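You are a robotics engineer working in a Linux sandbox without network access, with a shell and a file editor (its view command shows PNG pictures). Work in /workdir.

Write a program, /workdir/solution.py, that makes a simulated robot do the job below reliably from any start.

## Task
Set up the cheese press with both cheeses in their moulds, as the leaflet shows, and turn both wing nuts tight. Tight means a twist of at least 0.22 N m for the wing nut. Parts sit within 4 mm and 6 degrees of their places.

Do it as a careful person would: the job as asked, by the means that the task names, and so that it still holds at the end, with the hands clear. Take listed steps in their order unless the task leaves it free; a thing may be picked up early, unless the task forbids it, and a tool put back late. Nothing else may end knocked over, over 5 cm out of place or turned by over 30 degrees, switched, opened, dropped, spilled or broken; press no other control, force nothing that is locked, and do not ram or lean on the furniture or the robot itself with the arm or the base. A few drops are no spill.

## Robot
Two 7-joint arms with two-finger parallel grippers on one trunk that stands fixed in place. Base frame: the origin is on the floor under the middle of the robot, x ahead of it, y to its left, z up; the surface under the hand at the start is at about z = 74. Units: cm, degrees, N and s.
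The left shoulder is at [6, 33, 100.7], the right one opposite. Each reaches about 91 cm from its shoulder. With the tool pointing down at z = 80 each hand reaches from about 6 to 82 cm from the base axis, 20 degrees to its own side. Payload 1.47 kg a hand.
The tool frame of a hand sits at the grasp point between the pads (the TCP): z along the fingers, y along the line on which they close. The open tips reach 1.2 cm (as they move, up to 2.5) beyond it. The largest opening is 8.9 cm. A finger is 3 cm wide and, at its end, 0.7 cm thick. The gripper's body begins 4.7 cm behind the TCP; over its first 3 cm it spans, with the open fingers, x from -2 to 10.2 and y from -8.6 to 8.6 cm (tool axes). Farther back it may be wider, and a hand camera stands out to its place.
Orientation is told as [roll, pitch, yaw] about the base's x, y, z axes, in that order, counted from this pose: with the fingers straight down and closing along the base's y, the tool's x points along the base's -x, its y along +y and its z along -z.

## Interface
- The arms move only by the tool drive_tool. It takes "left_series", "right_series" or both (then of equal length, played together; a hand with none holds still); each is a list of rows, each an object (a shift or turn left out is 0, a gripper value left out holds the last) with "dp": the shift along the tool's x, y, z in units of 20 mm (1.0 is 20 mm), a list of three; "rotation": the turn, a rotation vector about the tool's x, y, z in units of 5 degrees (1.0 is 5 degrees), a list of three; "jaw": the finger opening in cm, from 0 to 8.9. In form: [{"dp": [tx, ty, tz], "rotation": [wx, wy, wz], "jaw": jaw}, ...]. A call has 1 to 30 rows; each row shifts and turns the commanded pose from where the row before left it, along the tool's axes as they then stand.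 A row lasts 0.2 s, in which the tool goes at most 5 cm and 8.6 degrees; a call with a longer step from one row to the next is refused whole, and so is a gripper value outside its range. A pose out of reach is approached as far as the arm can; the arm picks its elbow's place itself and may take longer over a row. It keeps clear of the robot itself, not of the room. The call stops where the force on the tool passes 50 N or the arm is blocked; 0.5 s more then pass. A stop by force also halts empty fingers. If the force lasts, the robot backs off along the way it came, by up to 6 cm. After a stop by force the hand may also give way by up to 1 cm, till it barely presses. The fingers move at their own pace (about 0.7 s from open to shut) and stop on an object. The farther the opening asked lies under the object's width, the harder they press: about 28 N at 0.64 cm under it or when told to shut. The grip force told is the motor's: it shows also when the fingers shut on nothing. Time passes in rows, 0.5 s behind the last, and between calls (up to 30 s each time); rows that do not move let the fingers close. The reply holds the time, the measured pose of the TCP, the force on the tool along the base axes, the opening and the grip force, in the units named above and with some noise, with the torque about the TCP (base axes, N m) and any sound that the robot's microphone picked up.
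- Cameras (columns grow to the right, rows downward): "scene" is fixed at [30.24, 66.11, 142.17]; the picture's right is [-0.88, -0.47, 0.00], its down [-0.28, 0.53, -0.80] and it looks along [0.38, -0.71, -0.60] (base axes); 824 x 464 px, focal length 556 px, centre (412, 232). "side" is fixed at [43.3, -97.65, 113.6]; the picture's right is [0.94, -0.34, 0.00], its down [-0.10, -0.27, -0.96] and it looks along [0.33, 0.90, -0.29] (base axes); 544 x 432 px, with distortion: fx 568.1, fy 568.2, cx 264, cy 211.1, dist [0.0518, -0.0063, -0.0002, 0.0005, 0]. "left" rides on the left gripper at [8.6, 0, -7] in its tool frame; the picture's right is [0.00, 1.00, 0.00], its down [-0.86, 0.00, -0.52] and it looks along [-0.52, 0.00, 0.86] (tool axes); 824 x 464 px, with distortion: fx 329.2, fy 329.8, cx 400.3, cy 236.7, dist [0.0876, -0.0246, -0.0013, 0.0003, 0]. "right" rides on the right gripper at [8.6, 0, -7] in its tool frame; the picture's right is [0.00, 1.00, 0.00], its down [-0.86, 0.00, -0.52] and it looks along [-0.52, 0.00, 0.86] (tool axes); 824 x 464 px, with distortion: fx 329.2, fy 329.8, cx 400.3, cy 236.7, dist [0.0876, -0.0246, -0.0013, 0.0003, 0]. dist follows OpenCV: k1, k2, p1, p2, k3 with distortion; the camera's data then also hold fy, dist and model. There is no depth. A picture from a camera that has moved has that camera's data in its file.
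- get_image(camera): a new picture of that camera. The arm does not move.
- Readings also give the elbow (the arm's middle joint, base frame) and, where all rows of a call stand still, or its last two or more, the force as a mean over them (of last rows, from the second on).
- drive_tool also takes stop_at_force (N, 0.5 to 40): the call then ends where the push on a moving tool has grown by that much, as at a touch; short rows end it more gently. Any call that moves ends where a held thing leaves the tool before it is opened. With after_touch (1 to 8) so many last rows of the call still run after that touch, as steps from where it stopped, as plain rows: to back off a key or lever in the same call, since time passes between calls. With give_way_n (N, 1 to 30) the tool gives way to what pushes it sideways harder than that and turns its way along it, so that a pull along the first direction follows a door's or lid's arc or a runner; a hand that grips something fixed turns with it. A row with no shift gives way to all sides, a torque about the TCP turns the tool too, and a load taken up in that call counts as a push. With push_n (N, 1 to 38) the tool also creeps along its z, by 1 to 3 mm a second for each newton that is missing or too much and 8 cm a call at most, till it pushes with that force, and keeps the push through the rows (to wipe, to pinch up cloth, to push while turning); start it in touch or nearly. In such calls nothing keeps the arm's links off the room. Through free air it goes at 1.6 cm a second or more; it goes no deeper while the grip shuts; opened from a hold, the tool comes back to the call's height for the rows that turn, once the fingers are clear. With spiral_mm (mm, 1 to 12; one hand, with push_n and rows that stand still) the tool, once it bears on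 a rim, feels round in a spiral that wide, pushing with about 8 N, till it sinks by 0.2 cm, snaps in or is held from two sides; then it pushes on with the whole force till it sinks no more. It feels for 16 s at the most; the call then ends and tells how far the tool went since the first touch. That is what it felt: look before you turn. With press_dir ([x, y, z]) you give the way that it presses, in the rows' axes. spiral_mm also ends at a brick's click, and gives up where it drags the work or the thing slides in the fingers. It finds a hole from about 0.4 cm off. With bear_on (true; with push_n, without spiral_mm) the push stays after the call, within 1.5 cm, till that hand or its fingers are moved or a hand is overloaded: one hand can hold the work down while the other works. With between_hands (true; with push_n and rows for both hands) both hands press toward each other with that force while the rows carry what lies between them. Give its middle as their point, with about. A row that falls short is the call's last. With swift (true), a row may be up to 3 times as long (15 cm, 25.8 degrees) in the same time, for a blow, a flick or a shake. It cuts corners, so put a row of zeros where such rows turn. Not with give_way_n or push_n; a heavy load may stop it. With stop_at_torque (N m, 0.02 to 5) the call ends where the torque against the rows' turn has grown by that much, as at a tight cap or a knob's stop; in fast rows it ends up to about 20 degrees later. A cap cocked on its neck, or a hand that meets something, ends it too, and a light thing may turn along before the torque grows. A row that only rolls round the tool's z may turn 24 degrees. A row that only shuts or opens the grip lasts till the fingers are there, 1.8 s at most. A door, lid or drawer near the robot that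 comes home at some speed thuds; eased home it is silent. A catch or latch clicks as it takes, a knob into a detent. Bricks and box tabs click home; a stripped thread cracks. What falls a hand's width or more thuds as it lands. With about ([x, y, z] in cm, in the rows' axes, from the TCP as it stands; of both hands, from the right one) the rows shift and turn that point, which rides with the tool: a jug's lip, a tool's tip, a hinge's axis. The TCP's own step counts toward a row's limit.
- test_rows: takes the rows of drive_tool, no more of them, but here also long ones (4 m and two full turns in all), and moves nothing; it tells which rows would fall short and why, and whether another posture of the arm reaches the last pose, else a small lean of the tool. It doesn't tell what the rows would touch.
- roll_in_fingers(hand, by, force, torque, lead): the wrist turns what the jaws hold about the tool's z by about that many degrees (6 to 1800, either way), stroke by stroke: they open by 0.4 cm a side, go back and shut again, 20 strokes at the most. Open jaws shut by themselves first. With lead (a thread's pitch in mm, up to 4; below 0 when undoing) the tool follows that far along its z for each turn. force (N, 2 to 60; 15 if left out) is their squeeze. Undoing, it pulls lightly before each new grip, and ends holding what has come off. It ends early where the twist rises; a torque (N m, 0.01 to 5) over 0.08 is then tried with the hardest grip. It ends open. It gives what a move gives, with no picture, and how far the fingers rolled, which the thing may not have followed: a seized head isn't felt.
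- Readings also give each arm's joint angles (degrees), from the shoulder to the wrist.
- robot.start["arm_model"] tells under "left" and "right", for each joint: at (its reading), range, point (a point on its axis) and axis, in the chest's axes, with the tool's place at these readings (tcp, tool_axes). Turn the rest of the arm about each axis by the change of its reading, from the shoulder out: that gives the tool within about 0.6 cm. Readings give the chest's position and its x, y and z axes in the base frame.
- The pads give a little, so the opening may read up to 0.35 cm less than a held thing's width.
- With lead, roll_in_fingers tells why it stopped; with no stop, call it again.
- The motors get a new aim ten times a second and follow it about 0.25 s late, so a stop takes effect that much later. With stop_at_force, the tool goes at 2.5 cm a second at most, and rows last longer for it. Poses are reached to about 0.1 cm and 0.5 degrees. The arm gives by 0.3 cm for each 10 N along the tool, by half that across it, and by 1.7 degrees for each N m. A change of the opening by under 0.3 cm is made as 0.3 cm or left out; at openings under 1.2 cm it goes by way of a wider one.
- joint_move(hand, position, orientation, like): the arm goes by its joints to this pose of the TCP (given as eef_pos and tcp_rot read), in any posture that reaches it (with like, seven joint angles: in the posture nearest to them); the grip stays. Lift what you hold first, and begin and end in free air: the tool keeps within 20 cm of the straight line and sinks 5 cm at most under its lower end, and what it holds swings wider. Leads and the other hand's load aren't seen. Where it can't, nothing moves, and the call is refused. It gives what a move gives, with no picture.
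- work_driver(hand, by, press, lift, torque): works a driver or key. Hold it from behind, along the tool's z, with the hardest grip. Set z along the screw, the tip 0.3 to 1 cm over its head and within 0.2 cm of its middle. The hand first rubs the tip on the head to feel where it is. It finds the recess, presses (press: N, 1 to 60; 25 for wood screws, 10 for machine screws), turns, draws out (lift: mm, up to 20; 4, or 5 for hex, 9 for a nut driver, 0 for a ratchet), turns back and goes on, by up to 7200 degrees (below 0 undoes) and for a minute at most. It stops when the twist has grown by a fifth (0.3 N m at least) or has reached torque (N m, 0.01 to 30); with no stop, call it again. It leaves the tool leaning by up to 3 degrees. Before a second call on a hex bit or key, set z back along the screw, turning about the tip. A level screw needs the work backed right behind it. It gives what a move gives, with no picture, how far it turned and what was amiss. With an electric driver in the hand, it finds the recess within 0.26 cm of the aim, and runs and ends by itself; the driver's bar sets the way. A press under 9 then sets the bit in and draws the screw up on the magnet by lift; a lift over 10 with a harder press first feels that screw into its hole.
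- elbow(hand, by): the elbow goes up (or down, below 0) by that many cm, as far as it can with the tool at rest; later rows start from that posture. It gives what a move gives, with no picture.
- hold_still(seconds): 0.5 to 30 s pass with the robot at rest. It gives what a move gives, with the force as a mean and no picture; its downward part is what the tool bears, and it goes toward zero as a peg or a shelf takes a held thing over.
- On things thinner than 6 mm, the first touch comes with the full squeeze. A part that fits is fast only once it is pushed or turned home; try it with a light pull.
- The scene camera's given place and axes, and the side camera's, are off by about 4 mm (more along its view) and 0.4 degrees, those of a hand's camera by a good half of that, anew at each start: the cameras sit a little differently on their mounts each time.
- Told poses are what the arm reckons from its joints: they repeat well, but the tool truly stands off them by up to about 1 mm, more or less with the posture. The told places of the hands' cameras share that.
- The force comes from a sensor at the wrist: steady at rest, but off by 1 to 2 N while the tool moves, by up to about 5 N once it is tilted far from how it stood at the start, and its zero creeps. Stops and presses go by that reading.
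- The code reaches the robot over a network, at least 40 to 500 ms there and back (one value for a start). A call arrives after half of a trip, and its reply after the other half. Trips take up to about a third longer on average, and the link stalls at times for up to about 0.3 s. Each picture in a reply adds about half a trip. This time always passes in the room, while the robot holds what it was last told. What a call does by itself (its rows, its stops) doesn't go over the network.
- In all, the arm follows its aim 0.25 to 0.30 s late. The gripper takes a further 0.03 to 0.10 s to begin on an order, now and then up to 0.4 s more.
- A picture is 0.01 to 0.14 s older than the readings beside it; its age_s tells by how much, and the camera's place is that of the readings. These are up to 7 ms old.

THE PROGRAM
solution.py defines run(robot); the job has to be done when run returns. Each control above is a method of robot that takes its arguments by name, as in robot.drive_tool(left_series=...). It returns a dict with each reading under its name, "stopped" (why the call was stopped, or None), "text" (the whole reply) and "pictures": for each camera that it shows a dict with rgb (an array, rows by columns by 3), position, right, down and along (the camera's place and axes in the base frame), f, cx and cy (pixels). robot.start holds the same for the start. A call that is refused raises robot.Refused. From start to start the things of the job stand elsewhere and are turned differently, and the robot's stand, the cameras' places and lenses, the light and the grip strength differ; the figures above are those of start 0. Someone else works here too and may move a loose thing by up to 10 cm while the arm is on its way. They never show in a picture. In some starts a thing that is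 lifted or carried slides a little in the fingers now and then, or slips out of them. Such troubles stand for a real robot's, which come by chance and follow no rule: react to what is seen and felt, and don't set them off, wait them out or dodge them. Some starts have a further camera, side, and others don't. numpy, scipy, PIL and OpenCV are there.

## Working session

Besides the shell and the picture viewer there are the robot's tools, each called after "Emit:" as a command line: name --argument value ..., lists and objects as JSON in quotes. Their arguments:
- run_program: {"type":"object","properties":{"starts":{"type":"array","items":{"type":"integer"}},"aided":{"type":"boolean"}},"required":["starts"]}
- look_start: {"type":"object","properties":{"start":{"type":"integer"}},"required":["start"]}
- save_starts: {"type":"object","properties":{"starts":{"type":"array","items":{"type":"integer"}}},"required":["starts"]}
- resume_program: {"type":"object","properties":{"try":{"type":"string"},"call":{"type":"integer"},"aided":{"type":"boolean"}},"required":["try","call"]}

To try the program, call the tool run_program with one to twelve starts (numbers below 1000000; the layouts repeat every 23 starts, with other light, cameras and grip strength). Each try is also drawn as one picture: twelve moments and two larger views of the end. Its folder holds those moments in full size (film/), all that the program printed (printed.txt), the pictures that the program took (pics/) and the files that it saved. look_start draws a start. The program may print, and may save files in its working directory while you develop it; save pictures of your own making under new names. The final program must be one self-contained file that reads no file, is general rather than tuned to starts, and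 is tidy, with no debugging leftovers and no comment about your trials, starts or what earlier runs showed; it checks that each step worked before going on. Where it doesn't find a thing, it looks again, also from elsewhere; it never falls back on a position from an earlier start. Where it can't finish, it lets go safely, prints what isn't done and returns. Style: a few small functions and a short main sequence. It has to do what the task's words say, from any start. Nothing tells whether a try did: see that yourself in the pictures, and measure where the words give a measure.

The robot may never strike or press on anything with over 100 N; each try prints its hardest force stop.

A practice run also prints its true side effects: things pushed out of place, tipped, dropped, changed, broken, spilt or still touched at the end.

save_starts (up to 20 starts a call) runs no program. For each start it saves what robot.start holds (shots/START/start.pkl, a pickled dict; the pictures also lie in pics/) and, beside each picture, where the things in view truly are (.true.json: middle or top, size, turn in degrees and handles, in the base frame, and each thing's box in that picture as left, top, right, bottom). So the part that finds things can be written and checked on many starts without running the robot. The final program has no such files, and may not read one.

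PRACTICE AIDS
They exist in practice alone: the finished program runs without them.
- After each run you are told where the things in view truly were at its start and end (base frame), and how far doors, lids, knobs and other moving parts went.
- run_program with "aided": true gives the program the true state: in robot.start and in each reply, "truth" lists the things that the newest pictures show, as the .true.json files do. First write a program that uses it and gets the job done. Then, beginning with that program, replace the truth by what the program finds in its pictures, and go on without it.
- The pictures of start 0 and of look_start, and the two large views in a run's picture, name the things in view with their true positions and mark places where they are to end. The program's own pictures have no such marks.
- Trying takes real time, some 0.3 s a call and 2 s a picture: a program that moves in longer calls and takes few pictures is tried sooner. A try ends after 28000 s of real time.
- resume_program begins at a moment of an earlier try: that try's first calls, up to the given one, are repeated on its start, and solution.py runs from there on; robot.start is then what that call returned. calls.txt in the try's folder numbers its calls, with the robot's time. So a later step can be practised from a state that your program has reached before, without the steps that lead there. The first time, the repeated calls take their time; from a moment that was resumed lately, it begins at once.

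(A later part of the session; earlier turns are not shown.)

```bash
cd /workdir && ls && wc -l src/*.py && cat src/10_geometry.py src/20_shapes.py
```

```text
dev
pics
runs
shots
solution.py
src
start0
tmp
   77 src/10_geometry.py
  131 src/20_shapes.py
  214 src/30_vision.py
  136 src/40_arm.py
  246 src/50_bench.py
  199 src/60_handling.py
  180 src/70_press.py
   21 src/90_run.py
 1204 total
"""Sets up the cheese press as the leaflet shows and turns both wing nuts tight.

Units are cm, degrees, N and N m. A pose is a 4 x 4 matrix. A part's origin is the middle of its
underside, its z axis points up through it and its x axis runs along its length.
"""
from dataclasses import dataclass
from functools import cache

import cv2
import numpy as np
from numpy.linalg import inv, norm
from scipy.spatial.transform import Rotation

X, Y, Z = np.eye(3)
TABLE, SLATE = 74.0, 74.9       # heights of the table top and of the slate on it
SAFE = 99.5                     # a TCP this high carries any part over the rods
FINGERS_DOWN = np.diag([-1.0, 1.0, -1.0])       # the tool's axes at roll = pitch = yaw = 0


class Trouble(Exception):
    """A step did not work; a part may have been lost from sight by it."""

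    def __init__(self, what, lost=None):
        super().__init__(what)
        self.lost = lost


# ---------------------------------------------------------------- geometry

def unit(v):
    return v / norm(v, axis=-1, keepdims=True)


def shift(*v):
    pose = np.eye(4)
    pose[:3, 3] = np.hstack(v)
    return pose


def turn(axis, degrees=1.0):
    pose = np.eye(4)
    pose[:3, :3] = cv2.Rodrigues(np.radians(degrees) * np.asarray(axis, float))[0]
    return pose


def apply(pose, points):
    return points @ pose[:3, :3].T + pose[:3, 3]


def put(pose, point):
    """The same orientation at another point."""
    return shift(point - pose[:3, 3]) @ pose


def nudge(pose, step):
    """Shift by step[:3] and turn in place by step[3:], both along the base axes."""
    return put(turn(step[3:]) @ pose, pose[:3, 3] + step[:3])


def between(a, b):
    """The step that nudges pose a into pose b."""
    return np.r_[b[:3, 3] - a[:3, 3], Rotation.from_matrix(b[:3, :3] @ a[:3, :3].T).as_rotvec(degrees=True)]


def heading(v):
    return np.degrees(np.arctan2(v[1], v[0]))


def angle(u, v):
    return np.degrees(np.arctan2(norm(np.cross(u, v)), u @ v))


def pointing(azimuth, lean=0.0):
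    """Fingers down and leaning toward the azimuth; the camera is on that side."""
    return turn(Z, azimuth) @ turn(Y, -lean) @ turn(X, 180)


# ---------------------------------------------------------------- shapes

def circle(radius, z, x=0.0, corners=32):
    a = np.arange(corners) * 2 * np.pi / corners
    return np.c_[x + radius * np.cos(a), radius * np.sin(a), np.full(corners, z)]


def oblong(half_x, half_y, z, x=0.0, y=0.0):
    return np.array([[x + i * half_x, y + j * half_y, z] for i, j in ((1, 1), (-1, 1), (-1, -1), (1, -1))])


class Solid:
    """A convex solid through a stack of outlines. An edge is its two ends and its two faces' normals."""

    def __init__(self, *outlines):
        v = np.array(outlines, float)
        after = np.roll(v, -1, 1)
        self.middle = v.mean((0, 1))
        self.radius = norm(v - self.middle, axis=2).max()
        side = unit(np.cross(after[:-1] - v[:-1], v[1:] - v[:-1]))
        side *= np.sign(((v[:-1] - self.middle) * side).sum(-1, keepdims=True))
        up = unit(np.cross(v[0, 1] - v[0, 0], v[0, 2] - v[0, 1]))
        cap = np.broadcast_to(up * np.sign(up @ (v[-1, 0] - v[0, 0])), v[:1].shape)
        faces = np.concatenate([-cap, side, cap])
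        self.edges = np.concatenate([np.stack([v, after, faces[:-1], faces[1:]], 2),
                                     np.stack([v[:-1], v[1:], np.roll(side, 1, 1), side], 2)]).reshape(-1, 4, 3)
        self.normals = np.vstack([side.reshape(-1, 3), -cap[0, 0], cap[0, 0]])
        self.offsets = (self.normals * np.vstack([v[:-1].reshape(-1, 3), v[0, 0], v[-1, 0]])).sum(1)

    def distance(self, points):
        """How far the nearest point lies outside, at least."""
        points = points[norm(points - self.middle, axis=1) < self.radius + 3]
        return (points @ self.normals.T - self.offsets).max(1).min(initial=3.0)

    def hides(self, eye, points, grow):
        slope = (points - eye) @ self.normals.T
        cut = (self.offsets + grow - self.normals @ eye) / np.where(slope == 0, 1e-9, slope)
        return np.where(slope < 0, cut, 0).max(1) < np.where(slope >= 0, cut, 1).min(1)


def lathe(*profile, x=0.0, corners=32):
    return Solid(*[circle(radius, z, x, corners) for radius, z in profile])


def block(half_x, half_y, low, high, x=0.0, y=0.0):
    return Solid(oblong(half_x, half_y, low, x, y), oblong(half_x, half_y, high, x, y))


def drawn(points, facing=Z, closed=True):
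    """Edges that lie in a face."""
    a = np.array(points, float)
    normal = np.broadcast_to(facing, a.shape)
    return np.stack([a, np.roll(a, -1, 0), normal, normal], 1)[:None if closed else -1]


class Shape:
    """Solids, rims in their faces and dark lines on them, sampled along all edges."""

    def __init__(self, solids, rims=(), lines=(), spacing=0.3):
        self.solids = solids
        edges = np.concatenate([s.edges for s in solids] + list(rims) + list(lines))
        counts = np.maximum(1, np.round(norm(edges[:, 1] - edges[:, 0], axis=1) / spacing)).astype(int)
        index = np.repeat(np.arange(len(edges)), counts)
        start, end, self.face_a, self.face_b = edges[index].transpose(1, 0, 2)
        self.points = start + (end - start) * np.concatenate([(np.arange(n) + 0.5) / n for n in counts])[:, None]
        self.tangents = unit(end - start)
        self.dark = index >= len(edges) - sum(map(len, lines))
        bend = (self.face_a * self.face_b).sum(1)
        self.sharp = (bend < 0.5) | (bend > 0.999999)
        self.radius, self.height = norm(self.points[:, :2], axis=1).max(), self.points[:, 2].max()

    def hides(self, eye, points, grow):
        return np.any([s.hides(eye, points, grow) for s in self.solids], 0)

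    def seen_from(self, eye):
        """Indices of the samples that show as edges."""
        a, b = (((eye - self.points) * face).sum(1) > 0 for face in (self.face_a, self.face_b))
        index = np.flatnonzero((a != b) | (a & b & self.sharp))
        return index[~self.hides(eye, self.points[index], -0.02)]


BOTH = (-1, 1)
BED_TOP, BOARD_TOP, ROD_TOP, ROD_X, RING_X = 2.7, 1.0, 15.1, 11.6, 4.8
WING = np.array([[0.8, 0.25], [1.45, 0.4], [2.2, 1.25], [2.3, 2.05], [2.0, 2.4], [1.35, 2.3], [0.8, 1.3]])
SHAPES = {
    "slate": Shape([block(42, 17, 0, 0.9)], spacing=1.0),
    "leaflet": Shape([Solid(oblong(23, 0.2, 0, y=-17.7), oblong(23, 0.2, 27, y=-32.5))], spacing=1.0),
    "bed": Shape([block(13.7, 6, 0, BED_TOP)]
                 + [block(0.3, 2, BED_TOP, 3.2, i * 9.19) for i in BOTH]
                 + [block(1, 0.3, BED_TOP, 3.2, i * 6.5, j * 4.19) for i in BOTH for j in BOTH]
                 + [lathe((0.4, BED_TOP), (0.4, 14.95), (0.28, ROD_TOP), x=i * ROD_X, corners=16) for i in BOTH]),
    "drain board": Shape([block(8.8, 3.8, 0, BOARD_TOP), block(0.6, 2.4, BOARD_TOP, 3.8)],
                         [drawn(circle(r, 1.6, i * RING_X)) for i in BOTH for r in (3.52, 3.0)],
                         [drawn([[i * RING_X + k * half, j * y, BOARD_TOP] for k in BOTH], closed=False)
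                          for i in BOTH for j in BOTH for y, half in ((0.6, 2.4), (1.8, 1.9))]),
    "cheese": Shape([lathe((2.15, 0), (2.45, 0.3), (2.45, 3.3), (2.15, 3.6))]),
    "mould": Shape([lathe((2.9, 0), (2.9, 5.6))], [drawn(circle(2.55, 5.6)), drawn(circle(2.55, 0), -Z)]),
    "follower": Shape([lathe((2.3, 0), (2.5, 0.2), (2.5, 1.2)), lathe((1.2, 1.2), (1.2, 4.8))]),
    "bar": Shape([block(13.6, 1.6, 0, 1.6)], [drawn(circle(0.48, 1.6, i * ROD_X, 16)) for i in BOTH]),
    "wing nut": Shape([lathe((0.9, 0), (0.9, 1.3), corners=24)]
                      + [Solid(*[np.insert(WING * [i, 1], 1, j * 0.25, 1) for j in BOTH]) for i in BOTH],
                      [drawn(circle(0.42, 0, corners=12), -Z), drawn(circle(0.42, 1.3, corners=12))], spacing=0.15),
}


def tip_reach(opening):
    """How far the fingertips stand beyond the TCP."""
    return np.sqrt(5.5 ** 2 - (opening / 2 - 0.9) ** 2) - 3.0


def hand_boxes(opening):
    """The gripper in its tool frame, as (low corner, high corner)."""
    y, tip = opening / 2, tip_reach(opening)
    side = [((-1.5, y, tip - 1), (1.5, y + 0.65, tip)), ((-1.5, y, tip - 4.2), (1.5, y + 1.3, tip - 1)),
            ((-1.4, y, tip - 6.2), (1.4, y + 2.6, tip - 4.2)), ((-0.7, y, -8.5), (0.7, 5.4 + 0.74 * y, tip - 5.8))]
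    return side + [((a[0], -b[1], a[2]), (b[0], -a[1], b[2])) for a, b in side] + [
        ((-2.6, -5.1, -8), (2.6, 5.1, -4.7)), ((-3.7, -5.1, -15.5), (3.7, 5.1, -8)),
        ((-5.7, -1.6, -12.2), (-3.5, 1.6, -8.2)), ((7.3, -1.3, -10.2), (10.6, 1.3, -6.5)),
        ((3.3, -1.3, -13), (9, 1.3, -10)), ((-4.3, -4.3, -25), (4.3, 4.3, -15.5))]


@cache
def hand_points(opening):
    """Points over the gripper's surface."""
    points = []
    for low, high in hand_boxes(opening):
        grid = np.stack(np.meshgrid(*[np.linspace(a, b, int((b - a) / 0.7) + 2) for a, b in zip(low, high)]), -1)
        points.append(grid[((grid == low) | (grid == high)).any(-1)])
    return np.vstack(points)
```

```bash
cd /workdir && cat src/30_vision.py src/40_arm.py
```

```text
# ---------------------------------------------------------------- seeing

# Colours, from the logs of red / green, green / blue and brightness, all relative to the slate.
COLOURS = {
    "slate": lambda r, y, v: (abs(r) < 0.08) & (abs(y) < 0.1) & (abs(v) < 0.5),
    "cheese": lambda r, y, v: (y > 0.1) & (y > 2.2 * r) & (y < 0.42) & (v > 0.25),
    "mould": lambda r, y, v: (r < 0.09) & (y < 0.11) & (v > 0.25),
    "follower": lambda r, y, v: (r > 0.16) & (r > y - 0.03) & (v < 0.2),
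    **dict.fromkeys(["bar", "drain board"], lambda r, y, v: (r > 0.1) & (y > r) & (y < 0.46) & (v > -0.3)),
    **dict.fromkeys(["bed", "wing nut"], lambda r, y, v: (y > 0.62) & (y > 2.5 * r) & (v > -0.9)),
}
DIRECTIONS = 8


@dataclass(eq=False)
class Part:
    kind: str
    pose: np.ndarray
    support: float = 0.0        # the share of its edges that the last fit found

    @property
    def shape(self):
        return SHAPES[self.kind]

    @property
    def at(self):
        return self.pose[:3, 3]

    @property
    def points(self):
        return apply(self.pose, self.shape.points)

    @property
    def middle(self):
        return self.points.mean(0)

    @property
    def tilt(self):
        return angle(self.pose[:3, 2], Z)


class View:
    """An undistorted picture of a hand's camera."""

    def __init__(self, arm):
        picture = arm.robot.get_image(camera=arm.side)["pictures"][arm.side]
        self.arm, self.tool = arm, arm.pose
        self.fingers = Shape([block(*(b - a)[:2] / 2, a[2], b[2], *(a + b)[:2] / 2)
                              for a, b in np.array(hand_boxes(arm.gap)[:8])])
        self.told = shift(picture["position"])
        self.told[:3, :3] = np.transpose([picture[name] for name in ("right", "down", "along")])
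        self.lens = np.array([[picture["f"], 0, picture["cx"]], [0, picture.get("fy", picture["f"]), picture["cy"]],
                              [0, 0, 1]])
        self.size = picture["rgb"].shape[1::-1]
        maps = cv2.initUndistortRectifyMap(self.lens, np.array(picture.get("dist", np.zeros(5))), None, self.lens,
                                           self.size, cv2.CV_32FC1)
        self.valid = cv2.remap(np.pad(np.ones(np.subtract(self.size[::-1], 12), np.uint8), 6), *maps, cv2.INTER_NEAREST)
        rgb = cv2.remap(picture["rgb"], *maps, cv2.INTER_CUBIC, borderMode=cv2.BORDER_REPLICATE)
        self.rgb = cv2.GaussianBlur(rgb.astype(np.float32), (0, 0), 0.7)
        self.lab = cv2.cvtColor(self.rgb / 255, cv2.COLOR_RGB2Lab)
        self.cache = {}

    @property
    def pose(self):
        return self.told @ self.arm.mount

    @property
    def eye(self):
        return self.pose[:3, 3]

    def project(self, points):
        scaled = apply(inv(self.pose), points) @ self.lens.T
        return scaled[:, :2] / np.maximum(scaled[:, 2:], 1e-3)

    def normals(self, points, tangents):
        return unit(self.project(points + 0.01 * tangents) - self.project(points) + 1e-9)[:, ::-1] * [1, -1]

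    def grey(self):
        """The middle colour of the greyish pixels, most of which are slate."""
        pixels = self.rgb[::4, ::4].reshape(-1, 3) + 1
        return np.median(pixels[(pixels.max(1) < 1.35 * pixels.min(1)) & (abs(pixels.mean(1) - 130) < 70)], 0)

    def coloured(self, kind):
        """For each pixel, how far off the nearest one of the kind's colour is."""
        r, g, b = np.log((self.rgb + 1) / self.arm.grey).transpose(2, 0, 1)
        mask = cv2.medianBlur(COLOURS[kind](r - g, g - b, g).astype(np.uint8), 3)
        return cv2.distanceTransform(1 - mask, cv2.DIST_L2, 3)

    def edges(self, kind):
        """The distance map of the kind's colour, and a stack of maps of the edges beside it, one for each direction."""
        if kind not in self.cache:
            far = self.coloured(kind)
            du, dv = (cv2.Sobel(self.lab, cv2.CV_32F, i, 1 - i, scale=1 / 8) for i in (1, 0))
            cos, sin = (du * du - dv * dv).sum(2), 2 * (du * dv).sum(2)
            gain = np.clip(np.hypot(cos, sin) ** 0.5 / 2.5 - 0.2, 0, 1) * np.clip(2 - far / 3, 0, 1) * self.valid
            double = np.arctan2(sin, cos)
            stack = [cv2.GaussianBlur(gain * np.maximum(np.cos(double - a), 0) ** 2, (0, 0), 1.5)
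                     for a in np.arange(DIRECTIONS, dtype=np.float32) * 2 * np.pi / DIRECTIONS]
            self.cache = {kind: (far, np.vstack(stack))}
        return self.cache[kind]

    def trace(self, part, others, width):
        """Looks for the part's edges within about width pixels. Gives points, normals, misses and weights.
        Close by, where a pixel is finer than the shapes are true, coarser pixels are counted."""
        index = part.shape.seen_from(apply(inv(part.pose), self.eye))
        points = apply(part.pose, part.shape.points[index])
        clear = sample(self.valid, self.project(points)[None], cv2.INTER_NEAREST)[0] > 0
        for pose, shape in [(self.tool, self.fingers)] + [(p.pose, p.shape) for p in others if p is not part]:
            clear &= ~shape.hides(apply(inv(pose), self.eye), apply(inv(pose), points), 0.1 * (shape is self.fingers) - 0.02)
        index, points = index[clear], points[clear]
        if len(index) < 8:
            return np.zeros((0, 3)), np.zeros((0, 2)), np.zeros(0), np.zeros(0)
        normals = self.normals(points, part.shape.tangents[index] @ part.pose[:3, :3].T)
        coarse = max(1, 26 / np.median(norm(points - self.eye, axis=1)))
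        width *= coarse
        steps = np.arange(-3 * width - 2, 3 * width + 2.01, 0.5)
        line = self.project(points)[:, None] + normals[:, None] * steps[:, None]
        profile = np.mean([sample(self.lab, line + k * normals[:, None, ::-1] * [1, -1], cv2.INTER_CUBIC)
                           for k in (-1.5, 0, 1.5)], 0)
        strength = np.where(part.shape.dark[index, None],
                            np.maximum(profile[:, :-8, 0] + profile[:, 8:, 0] - 2 * profile[:, 4:-4, 0], 0) / 2,
                            norm(profile[:, 5:-3] - profile[:, 3:-5], axis=2))
        before, here, after, steps = strength[:, :-2], strength[:, 1:-1], strength[:, 2:], steps[5:-5]
        merit = (here > before) * (here >= after) * np.minimum(here, 6) * np.exp(-0.5 * (steps / width) ** 2)
        best = np.arange(len(index)), merit.argmax(1)
        fine = 0.25 * (before - after)[best] / np.minimum((before - 2 * here + after)[best], -1e-6)
        weights = np.clip((here[best] - 0.7) / 3, 0, 1) * (merit[best] > 0)
        return points, normals / coarse, (steps[best[1]] + fine.clip(-1, 1)) / coarse, weights


def sample(image, pixels, method=cv2.INTER_LINEAR):
    return cv2.remap(image, pixels.astype(np.float32), None, method)


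def match(kind, views, poses, offsets):
    """How well each pose, shifted by each offset, fits the edges: the mean of its two best views.
    No view holds the whole slate, so for it all views count."""
    shape, scores = SHAPES[kind], np.zeros((len(views), len(poses), len(offsets)), np.float32)
    for view, score in zip(views, scores):
        far, stack = view.edges(kind)
        middles = apply(poses[0], shape.points.mean(0)) + offsets
        ranges = norm(middles - view.eye, axis=1)
        reach = np.ptp(shape.points, axis=0).max() * 0.4 * view.lens[0, 0] / ranges
        near = sample(1e4 - far, view.project(middles)[None], cv2.INTER_NEAREST)[0] > 1e4 - reach
        near = np.flatnonzero(near | (kind == "slate"))
        if not len(near):
            continue
        camera = view.lens @ inv(view.pose)[:3]
        moved = (offsets[near] @ camera[:, :3].T).astype(np.float32).T[:, :, None]
        for pose, row in zip(poses, score):
            typical = shift(offsets[ranges.argmin()]) @ pose
            index = shape.seen_from(apply(inv(typical), view.eye))
            index = index[np.linspace(0, len(index) - 1, 70).astype(int)]
            normals = view.normals(apply(typical, shape.points[index]), shape.tangents[index] @ pose[:3, :3].T)
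            layer = np.round(heading(normals.T) / 180 * DIRECTIONS) % DIRECTIONS * view.size[1]
            u, v, w = moved + apply(camera, apply(pose, shape.points[index])).astype(np.float32).T[:, None]
            v = np.clip(v / w, 0, view.size[1] - 1) + layer.astype(np.float32)
            row[near] = cv2.remap(stack, u / w, v, cv2.INTER_NEAREST).mean(1)
    return np.sort(scores, 0)[0 if kind == "slate" else -2:].mean(0)


def fit(parts, views, others=(), widths=(3, 2, 1.2, 1, 1), arms=(), resting=()):
    """Moves the parts, and the camera mounts of the arms given, till their edges meet those in the views.
    The resting ones keep their tilt and nearly their height."""
    loose = list(parts) + list(arms)
    first = [part.pose for part in parts]
    firmness = [[1, 1, 25 * len(views), 1e3, 1e3, 0.15] if part in resting else [1, 1, 1, 0.15, 0.15, 0.15] for part in parts]
    trust = np.diag(np.ravel(firmness + [[2] * 6] * len(arms))) ** 2
    for width in widths:
        slopes, misses, weights = [], [], []
        for i, part in enumerate(parts):
            traces = [(view, *view.trace(part, others, width)) for view in views]
            found = np.concatenate([weight * (abs(miss) < 1) for _, _, _, miss, weight in traces])
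            part.support = found.sum() / (len(found) + 10)
            for view, points, normals, miss, weight in traces:
                pull = np.stack([((view.project(points + 1e-3 * a) - view.project(points)) * normals).sum(1)
                                 for a in (X, Y, Z)], 1) * 1e3
                slope = np.zeros((len(points), len(loose), 6))
                slope[:, i] = np.c_[pull, np.radians(np.cross(points - part.at, pull))]
                if view.arm in arms:
                    axes = view.pose[:3, :3]
                    slope[:, loose.index(view.arm)] = -np.c_[pull @ axes, np.radians(np.cross(points - view.eye, pull)) @ axes]
                slopes.append(slope.reshape(-1, 6 * len(loose)))
                misses.append(miss)
                weights.append(weight ** 2)
        slope, miss, weight = map(np.concatenate, (slopes, misses, weights))
        back = np.concatenate([between(p.pose, pose) for p, pose in zip(parts, first)]
                              + [between(arm.mount, np.eye(4)) for arm in arms])
        step = np.zeros(len(back))
        for _ in range(5):
            weighted = slope.T * weight / (1 + ((slope @ step - miss) / (0.5 * width)) ** 2)
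            step = np.linalg.solve(weighted @ slope + trust, weighted @ miss + trust @ back)
        for part, change in zip(parts, step.reshape(-1, 6)):
            part.pose = nudge(part.pose, change)
        for arm, change in zip(arms, step.reshape(-1, 6)[len(parts):]):
            arm.mount = arm.mount @ nudge(np.eye(4), change)


def grid(step, *reach):
    axes = [np.arange(-int(r / step), int(r / step) + 1) * step for r in reach]
    return np.stack(np.meshgrid(*axes), -1).reshape(-1, 3)


def best_fit(kind, views, poses, offsets, others, tries=4):
    """Fits the part from the best few matches and gives the fit that finds most of its edges."""
    scores, found = match(kind, views, poses, offsets), []
    for _ in range(tries):
        i, j = np.unravel_index(scores.argmax(), scores.shape)
        scores[i, norm(offsets - offsets[j], axis=1) < 0.5] = 0
        found.append(Part(kind, shift(offsets[j]) @ poses[i]))
        fit(found[-1:], views, others)
    return max(found, key=lambda part: part.support)


# ---------------------------------------------------------------- arms

STILL = {"dp": [0.0, 0.0, 0.0]}


class Arm:
    """One arm: its readings, its kinematics and its moves."""
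    reading = {}        # the robot's latest reply, shared by both arms

    def __init__(self, robot, side):
        model, chest = robot.start["arm_model"][side], np.array(robot.start["chest position"])
        self.robot, self.side, self.sign = robot, side, 1 if side == "left" else -1
        self.home, self.limits = np.array(model["at"]), np.array(model["range"]) + [4, -4]
        self.limits[3, 0] = 27          # short of a straight elbow
        self.pivots, self.axes = np.array(model["point"]) + chest, unit(np.array(model["axis"]))
        self.home_pose = shift(chest + model["tcp"])
        self.home_pose[:3, :3] = np.transpose(model["tool_axes"])
        self.mount = np.eye(4)          # how the camera sits off its told place
        self.load, self.hold = None, None       # the part held, and its pose in the tool's frame
        Arm.reading = robot.start

    def read(self, name):
        return np.array(Arm.reading[f"{self.side}_{name}"], float)

    @property
    def pose(self):
        pose = shift(self.read("eef_pos"))
        pose[:3, :3] = Rotation.from_euler("xyz", self.read("tcp_rot"), degrees=True).as_matrix() @ FINGERS_DOWN
        return pose

    @property
    def gap(self):
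        return float(self.read("finger_gap"))

    def bearing(self, point):
        return heading(point - self.pivots[0])

    def twist(self, tool):
        """How far the camera's side is turned from straight away from the shoulder."""
        return (heading(np.cross(Z, tool[:3, 1])) - self.bearing(tool[:3, 3]) + 180) % 360 - 180

    def strain(self, tool):
        """A cost for how far the wrist is twisted and how far out it stands."""
        return (self.twist(tool) / 130) ** 2 + ((norm((apply(tool, -25 * Z) - self.pivots[0])[:2]) - 45) / 25) ** 2

    def forward(self, joints):
        """The tool's pose and the pivots and axes of the joints."""
        pose, pivots, axes = np.eye(4), [], []
        for pivot, axis, change in zip(self.pivots, self.axes, joints - self.home):
            pivots.append(apply(pose, pivot))
            axes.append(pose[:3, :3] @ axis)
            pose = pose @ shift(pivot) @ turn(axis, change) @ shift(-pivot)
        return pose @ self.home_pose, np.array(pivots), np.array(axes)

    def posture(self, goal):
        """Joint angles with the elbow up that reach the goal, or None."""
        joints = np.array([-self.sign * self.bearing(goal[:3, 3]), 15, 0, 100, 0, 50, self.sign * self.twist(goal)])
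        ease = np.array([1, 1, 0.3, 1, 1, 1, 1])
        for _ in range(40):
            joints = np.clip(joints, *self.limits.T)
            pose, pivots, axes = self.forward(joints)
            error = between(pose, goal) * [1, 1, 1, 0.35, 0.35, 0.35]
            if norm(error) < 0.02:
                return joints
            slope = np.vstack([np.cross(axes, pose[:3, 3] - pivots).T, 20 * axes.T]) * ease
            step = np.degrees(slope.T @ np.linalg.solve(slope @ slope.T + np.eye(6), error)) * ease
            joints = joints + step * min(1, 25 / abs(step).max())
        return None

    def hover(self, goal, height=SAFE):
        """The goal raised to the height and drawn back till it is within reach, or None."""
        high = shift(0, 0, max(height - goal[2, 3], 0)) @ goal
        back = unit((self.pivots[0] - goal[:3, 3]) * [1, 1, 0])
        poses = (shift(back * cm) @ high for cm in (0, 2, 4, 6, 9, 12))
        return next((pose for pose in poses if self.posture(pose) is not None), None)

    def call(self, control, **arguments):
        """Uses a control of the robot; tells whether it was stopped."""
        Arm.reading = getattr(self.robot, control)(**arguments)
        if self.load:
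            self.load.pose = self.pose @ self.hold
            if self.gap < 0.6:
                part, self.load = self.load, None
                raise Trouble(f"the {part.kind} slipped out of the fingers", part)
        return bool(Arm.reading["stopped"])

    def swing(self, goal, detours=2):
        """Goes through free air by the joints; where the robot finds no way, by one nearer to the shoulder."""
        joints = None if goal is None else self.posture(goal)
        if joints is None:
            raise Trouble("a pose is out of reach")
        angles = Rotation.from_matrix(goal[:3, :3] @ FINGERS_DOWN).as_euler("xyz", degrees=True)
        try:
            stopped = self.call("joint_move", hand=self.side, position=goal[:3, 3].tolist(),
                                orientation=angles.tolist(), like=joints.tolist())
        except self.robot.Refused as refusal:
            if not detours:
                raise Trouble(f"a move was refused: {refusal}")
            self.swing(shift(4 * unit((self.pivots[0] - goal[:3, 3]) * [1, 1, 0]) + 2 * Z) @ goal, detours - 1)
            stopped = self.line(goal)
        if stopped:
            raise Trouble(Arm.reading["stopped"])

    def play(self, rows, **options):
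        """Plays rows; tells whether they were stopped."""
        return any(self.call("drive_tool", **{f"{self.side}_series": rows[first:first + 30]}, **options)
                   for first in range(0, len(rows), 30))

    def line(self, goal, step=2.5, **options):
        """Goes straight to the goal, step cm a row; tells whether it was stopped."""
        start = self.pose
        way = between(start, goal)
        count = int(max(norm(way[:3]) / step, norm(way[3:]) / 6)) + 1
        axes = [nudge(start, way * i / count)[:3, :3] for i in range(count)]
        return self.play([{"dp": (way[:3] @ a / count / 2).tolist(), "rotation": (way[3:] @ a / count / 5).tolist()}
                          for a in axes] + [STILL], **options)

    def glide(self, goal):
        """Goes slowly to a goal near other things, where nothing should be in the way."""
        if self.line(goal, 0.5, stop_at_force=7) or norm(between(self.pose, goal)[:3]) > 0.8:
            raise Trouble(Arm.reading["stopped"] or "the arm fell short")

    def feel(self, goal, force=3):
        """Goes very slowly toward the goal till it touches; gives the way that is left."""
        self.line(goal, 0.12, stop_at_force=force)
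        return norm(between(self.pose, goal)[:3])

    def roll(self, degrees, step, **options):
        """Turns the hand clockwise about its own axis, step degrees a row; tells whether it was stopped."""
        count = int(abs(degrees) / step) + 1
        return self.play([{"rotation": [0.0, 0.0, float(degrees / count / 5)]}] * count, **options)

    def jaws(self, opening):
        self.play([{"jaw": float(np.clip(opening, 0, 8.9))}])
```

```bash
cd /workdir && cat src/50_bench.py
```

```text
# ---------------------------------------------------------------- the bench

STOCK = {"slate": 1, "bed": 1, "drain board": 1, "cheese": 2, "mould": 2, "follower": 2, "bar": 1, "wing nut": 2}
ROUND = ("cheese", "mould", "follower")
SEEN = {"slate": 0.4, "bed": 0.3}       # the support that counts as seen; else 0.5


def seen(part):
    return part.support > SEEN.get(part.kind, 0.5)


def attitudes(kind, fallen):
    """The ways in which a kind can rest, at the origin and on the plane z = 0."""
    yaws = {"slate": range(78, 103), "bar": range(0, 180, 3), "wing nut": range(0, 180, 15)}
    turns = [turn(Z, yaw) for yaw in ([0] if kind in ROUND else yaws.get(kind, range(0, 180, 4)))]
    if kind == "wing nut" or (fallen and kind in ROUND):
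        sides = {"wing nut": [(90, 0), (90, 17), (90, -17), (125, 0), (65, 0)][:5 if fallen else 1],
                 "follower": [(-70, 0)]}
        turns += [turn(Z, yaw) @ turn(X, pitch) @ turn(Z, roll)
                  for yaw in range(0, 360, 15) for pitch, roll in sides.get(kind, [(90, 0)])]
    clouds = [apply(pose, SHAPES[kind].points) for pose in turns]
    return [shift(-cloud[:, :2].mean(0), -cloud[:, 2].min()) @ pose for pose, cloud in zip(turns, clouds)]


def aim(point, azimuth, lean, distance):
    """The tool pose whose camera has the point at that distance, just above the middle of its picture."""
    return put(pointing(azimuth, lean), point) @ shift(distance * np.array([0.44, 0, -0.9]) - [8.6, 0, -7])


def cheapest(options, guess, extra, enough=12):
    """The least of guess + extra and its option. The dear extra is worked out in the order of the guesses,
    and only till enough options have proved possible."""
    least, best = np.inf, None
    for cost, option in sorted(((guess(option), option) for option in options), key=lambda pair: pair[0]):
        if cost >= least or not enough:
            break
        cost += extra(option)
        enough -= bool(cost < np.inf)
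        if cost < least:
            least, best = cost, option
    return least, best


class Bench:
    """Both arms, and where everything is believed to be."""

    def __init__(self, robot):
        self.arms = [Arm(robot, side) for side in ("left", "right")]
        self.parts = []

    def all(self, kind):
        return [part for part in self.parts if part.kind == kind]

    def one(self, kind):
        return self.all(kind)[0]

    def besides(self, part):
        return [other for other in self.parts if other is not part]

    def on_slate(self, point, margin=0.0):
        return (abs(apply(inv(self.one("slate").pose), point)[:2]) < np.array([42, 17]) - margin).all()

    def ground(self, part):
        """The height of what the part rests on."""
        lowest = part.points[:, 2].min()
        return lowest if lowest > SLATE + 1.2 else SLATE if self.on_slate(part.middle) else TABLE

    # ---- moving about

    def rise(self, arm):
        """Up to the safe height."""
        goal = arm.hover(arm.pose) if arm.pose[2, 3] < SAFE - 3 else None
        if goal is not None and arm.line(goal):
            raise Trouble(Arm.reading["stopped"])

    def park(self, arm):
        home = put(pointing(0), np.array([36, 42 * arm.sign, 106]))
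        if norm(between(arm.pose, home)[:3]) > 3:
            self.rise(arm)
            arm.swing(home)

    def travel(self, arm, goal):
        """To a pose, by way of the safe height, with the other arm out of the way."""
        self.park(self.arms[1 - self.arms.index(arm)])
        self.rise(arm)
        arm.swing(arm.hover(goal))
        way = between(arm.pose, goal)
        if norm(way[:3]) > 6 and arm.line(nudge(goal, -way * 5 / norm(way[:3]))):
            raise Trouble(Arm.reading["stopped"])
        if norm(way[:3]) > 0.5:
            arm.glide(goal)

    def crowding(self, points, without=()):
        """A cost for how near the points come to things; infinite where they would touch."""
        room = [points[:, 2].min() - TABLE]
        for part in self.parts:
            if part not in without:
                local = apply(inv(part.pose), points)
                room += [solid.distance(local) for solid in part.shape.solids]
                if part.kind == "slate":        # what stands beyond the ends of the table is not known
                    room.append(np.maximum(53 - abs(local[:, 0]), local[:, 2] - 18).min())
        return np.inf if min(room) < 0.15 else (np.maximum(1.5 - np.array(room), 0) ** 2).sum()

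    def awkwardness(self, arm, tools, opening, part, hold=None):
        """A cost for coming down to the first of the tool poses, with the part in hand if hold is given,
        and going on through the others; infinite where that can't be done."""
        hand = hand_points(opening)
        loaded = hand if hold is None else np.vstack([hand, apply(hold, part.shape.points)])
        cost = self.crowding(apply(tools[0], loaded), [part])
        cost += sum(self.crowding(apply(tool, hand), [part]) for tool in tools[1:])
        if cost == np.inf or any(arm.posture(tool) is None for tool in tools):
            return np.inf
        above = arm.hover(tools[0])
        if above is None:
            return np.inf
        way = between(tools[0], above)
        if norm(way[:2]) > 1:
            cost += max(self.crowding(apply(nudge(tools[0], way * k), loaded), [part]) for k in (0.2, 0.4, 0.6))
        return cost + norm(way[:2]) / 6

    # ---- finding things

    def view_over(self, arm, point, azimuth, lean=30, distance=40):
        goal = arm.hover(aim(point, azimuth, lean, distance))
        if goal is None:
            return []
        self.travel(arm, goal)
        return [View(arm)]

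    def overview(self, step_aside):
        """Pictures of the whole table from above."""
        return [view for arm in self.arms for x, y, azimuth in ((51, 32, 0), (51, 8, 0), (64, 10, -45), (66, 30, 50))
                for view in self.view_over(arm, np.array([x + step_aside, (y - step_aside) * arm.sign, TABLE]),
                                           azimuth * arm.sign)]

    def views_around(self, point):
        """Pictures of a place from three sides."""
        arm = min(self.arms, key=lambda arm: norm(point - arm.pivots[0]))
        return [view for twist, lean in ((-60, 40), (0, 30), (60, 40))
                for view in self.view_over(arm, point, arm.bearing(point) + twist, lean, 33)]

    def refit(self, part, views, reach=0.45, turns=(np.eye(4),), levels=(TABLE, SLATE), doubt=0.08):
        """Fits the part anew near its believed pose, also turned; tells whether it is seen there.
        It keeps its tilt and height, or stands on one of the levels, unless the views clearly show otherwise."""
        others = self.besides(part)
        poses = [shift(part.middle) @ rotation @ shift(-part.middle) @ part.pose for rotation in turns]
        stayed = Part(part.kind, part.pose)
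        fit([stayed], views, others)
        free = max(stayed, best_fit(part.kind, views, poses, grid(reach / 3.01, reach, reach, reach * 0.7), others),
                   key=lambda found: found.support)
        resting = Part(part.kind, part.pose)
        level = min(levels, key=lambda z: abs(z - part.at[2]))
        if abs(level - part.at[2]) < 0.35 and np.radians(part.tilt) * part.shape.radius < 0.4:
            resting.pose = shift(*part.at[:2], level) @ turn(Z, heading(part.pose[:3, 0]))
        height, moved = resting.at[2], between(resting.pose, free.pose)
        resting.pose = nudge(resting.pose, np.r_[(free.middle - resting.middle)[:2], 0, 0, 0, moved[5]])
        fit([resting], views, others, resting=[resting])
        if resting.support > free.support - doubt and abs(resting.at[2] - height) < 0.35:
            part.pose, part.support = shift(0, 0, height - resting.at[2]) @ resting.pose, resting.support
        else:
            part.pose, part.support = free.pose, free.support
        return seen(part)

    def examine(self, part, views):
        """Fits a small part anew in whatever way it may be lying; tells whether it is seen."""
        height = max(self.ground(part), TABLE + 0.45)
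        poses = [shift(*part.middle[:2], height) @ pose for pose in attitudes(part.kind, True)]
        found = best_fit(part.kind, views, poses, grid(0.3, 1.6, 1.6, 0.65), self.besides(part), 8)
        if not seen(found):
            return False
        ray = found.middle - views[-1].eye
        sinking = self.ground(found) - found.points[:, 2].min()
        flip = turn(Z, 180 * (found.pose[:3, 0] @ part.pose[:3, 0] < 0))
        part.pose = shift(ray / ray[2] * sinking) @ found.pose @ flip
        return self.refit(part, views)

    def best_candidate(self, kind, views, middle, reach, fallen=False):
        """The best fit among the places that look most like the kind and that no known part explains."""
        heights = [TABLE] if kind == "slate" else [TABLE, SLATE, SLATE + BED_TOP + 0.5] if fallen else [SLATE]
        offsets = np.vstack([grid(0.6, *reach, 0) + [0, 0, z - SLATE] for z in heights])
        for part in self.parts:
            local = apply(inv(part.pose), offsets + [*middle[:2], SLATE])
            if part.kind == kind:
                offsets = offsets[norm((offsets + middle - part.middle)[:, :2], axis=1) > 3]
            elif part.kind == "bed" and kind != "slate":
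                on_bed = (abs(local[:, :2]) < [13.7, 6]).all(1)
                offsets = offsets[on_bed == (offsets[:, 2] > 1)]
        poses = [shift(*middle[:2], SLATE) @ pose for pose in attitudes(kind, fallen)]
        scores, found = match(kind, views, poses, offsets), []
        for _ in range(3):
            i, j = np.unravel_index(scores.argmax(), scores.shape)
            part = Part(kind, shift(offsets[j]) @ poses[i])
            facing = sorted(views, key=lambda view: angle(part.at - view.eye, view.pose[:3, :3] @ [0, -0.2, 1]))
            self.refit(part, views if kind == "slate" else facing[:3], 0.9)
            found.append((scores[i, j] * part.support, part))
            scores[:, norm((offsets - offsets[j])[:, :2], axis=1) < 3] = 0
        return max(found, key=lambda pair: pair[0])[1]

    def search(self, part):
        """Finds a part that is not where it was believed to be: near there, else anywhere."""
        self.parts.remove(part)
        try:
            for step_aside in (None, 0, -6, 6):
                if step_aside is None:
                    below = np.r_[part.middle[:2], SLATE]
                    found = self.best_candidate(part.kind, self.views_around(below), below, (13, 13), True)
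                else:
                    found = self.best_candidate(part.kind, self.overview(step_aside), *WHOLE_TABLE, True)
                if seen(found):
                    part.pose, part.support = found.pose, found.support
                    return
            raise Trouble(f"the {part.kind} can't be found")
        finally:
            self.parts.append(part)

    def take_stock(self, kinds, views):
        for kind in kinds:
            while len(self.all(kind)) < STOCK[kind]:
                self.parts.append(self.best_candidate(kind, views, *WHOLE_TABLE))
                if not seen(self.parts[-1]):
                    self.search(self.parts[-1])

    def calibrate(self, views):
        """Finds how each camera sits on its hand, from pictures of the bed and the drain board with the hand turned."""
        top = self.one("bed").at + BED_TOP * Z
        views = views + [view for arm in self.arms[::-1] for twist, lean in ((-80, 15), (0, 45), (80, 15))
                         for view in self.view_over(arm, top, arm.bearing(top) + twist, lean, 28)]
        fit(self.parts, views, self.parts, (5, 4, 3, 2, 1.5, 1, 1), self.arms)
        for part in self.parts:
            self.refit(part, views)
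        fit(self.parts, views, self.parts, (2, 1.5, 1, 1), self.arms, [part for part in self.parts if part.tilt < 0.1])

    def survey(self):
        """Finds all the parts. The bed's x axis is made to point to the left."""
        views = self.overview(0)
        for arm in self.arms:
            arm.grey = np.median([view.grey() for view in views if view.arm is arm], 0)
        self.take_stock(["bed", "drain board"], views)
        self.calibrate(views)
        self.take_stock(STOCK, views)
        self.parts.append(Part("leaflet", self.one("slate").pose))


WHOLE_TABLE = np.array([62, -3, SLATE]), (28, 58)
```

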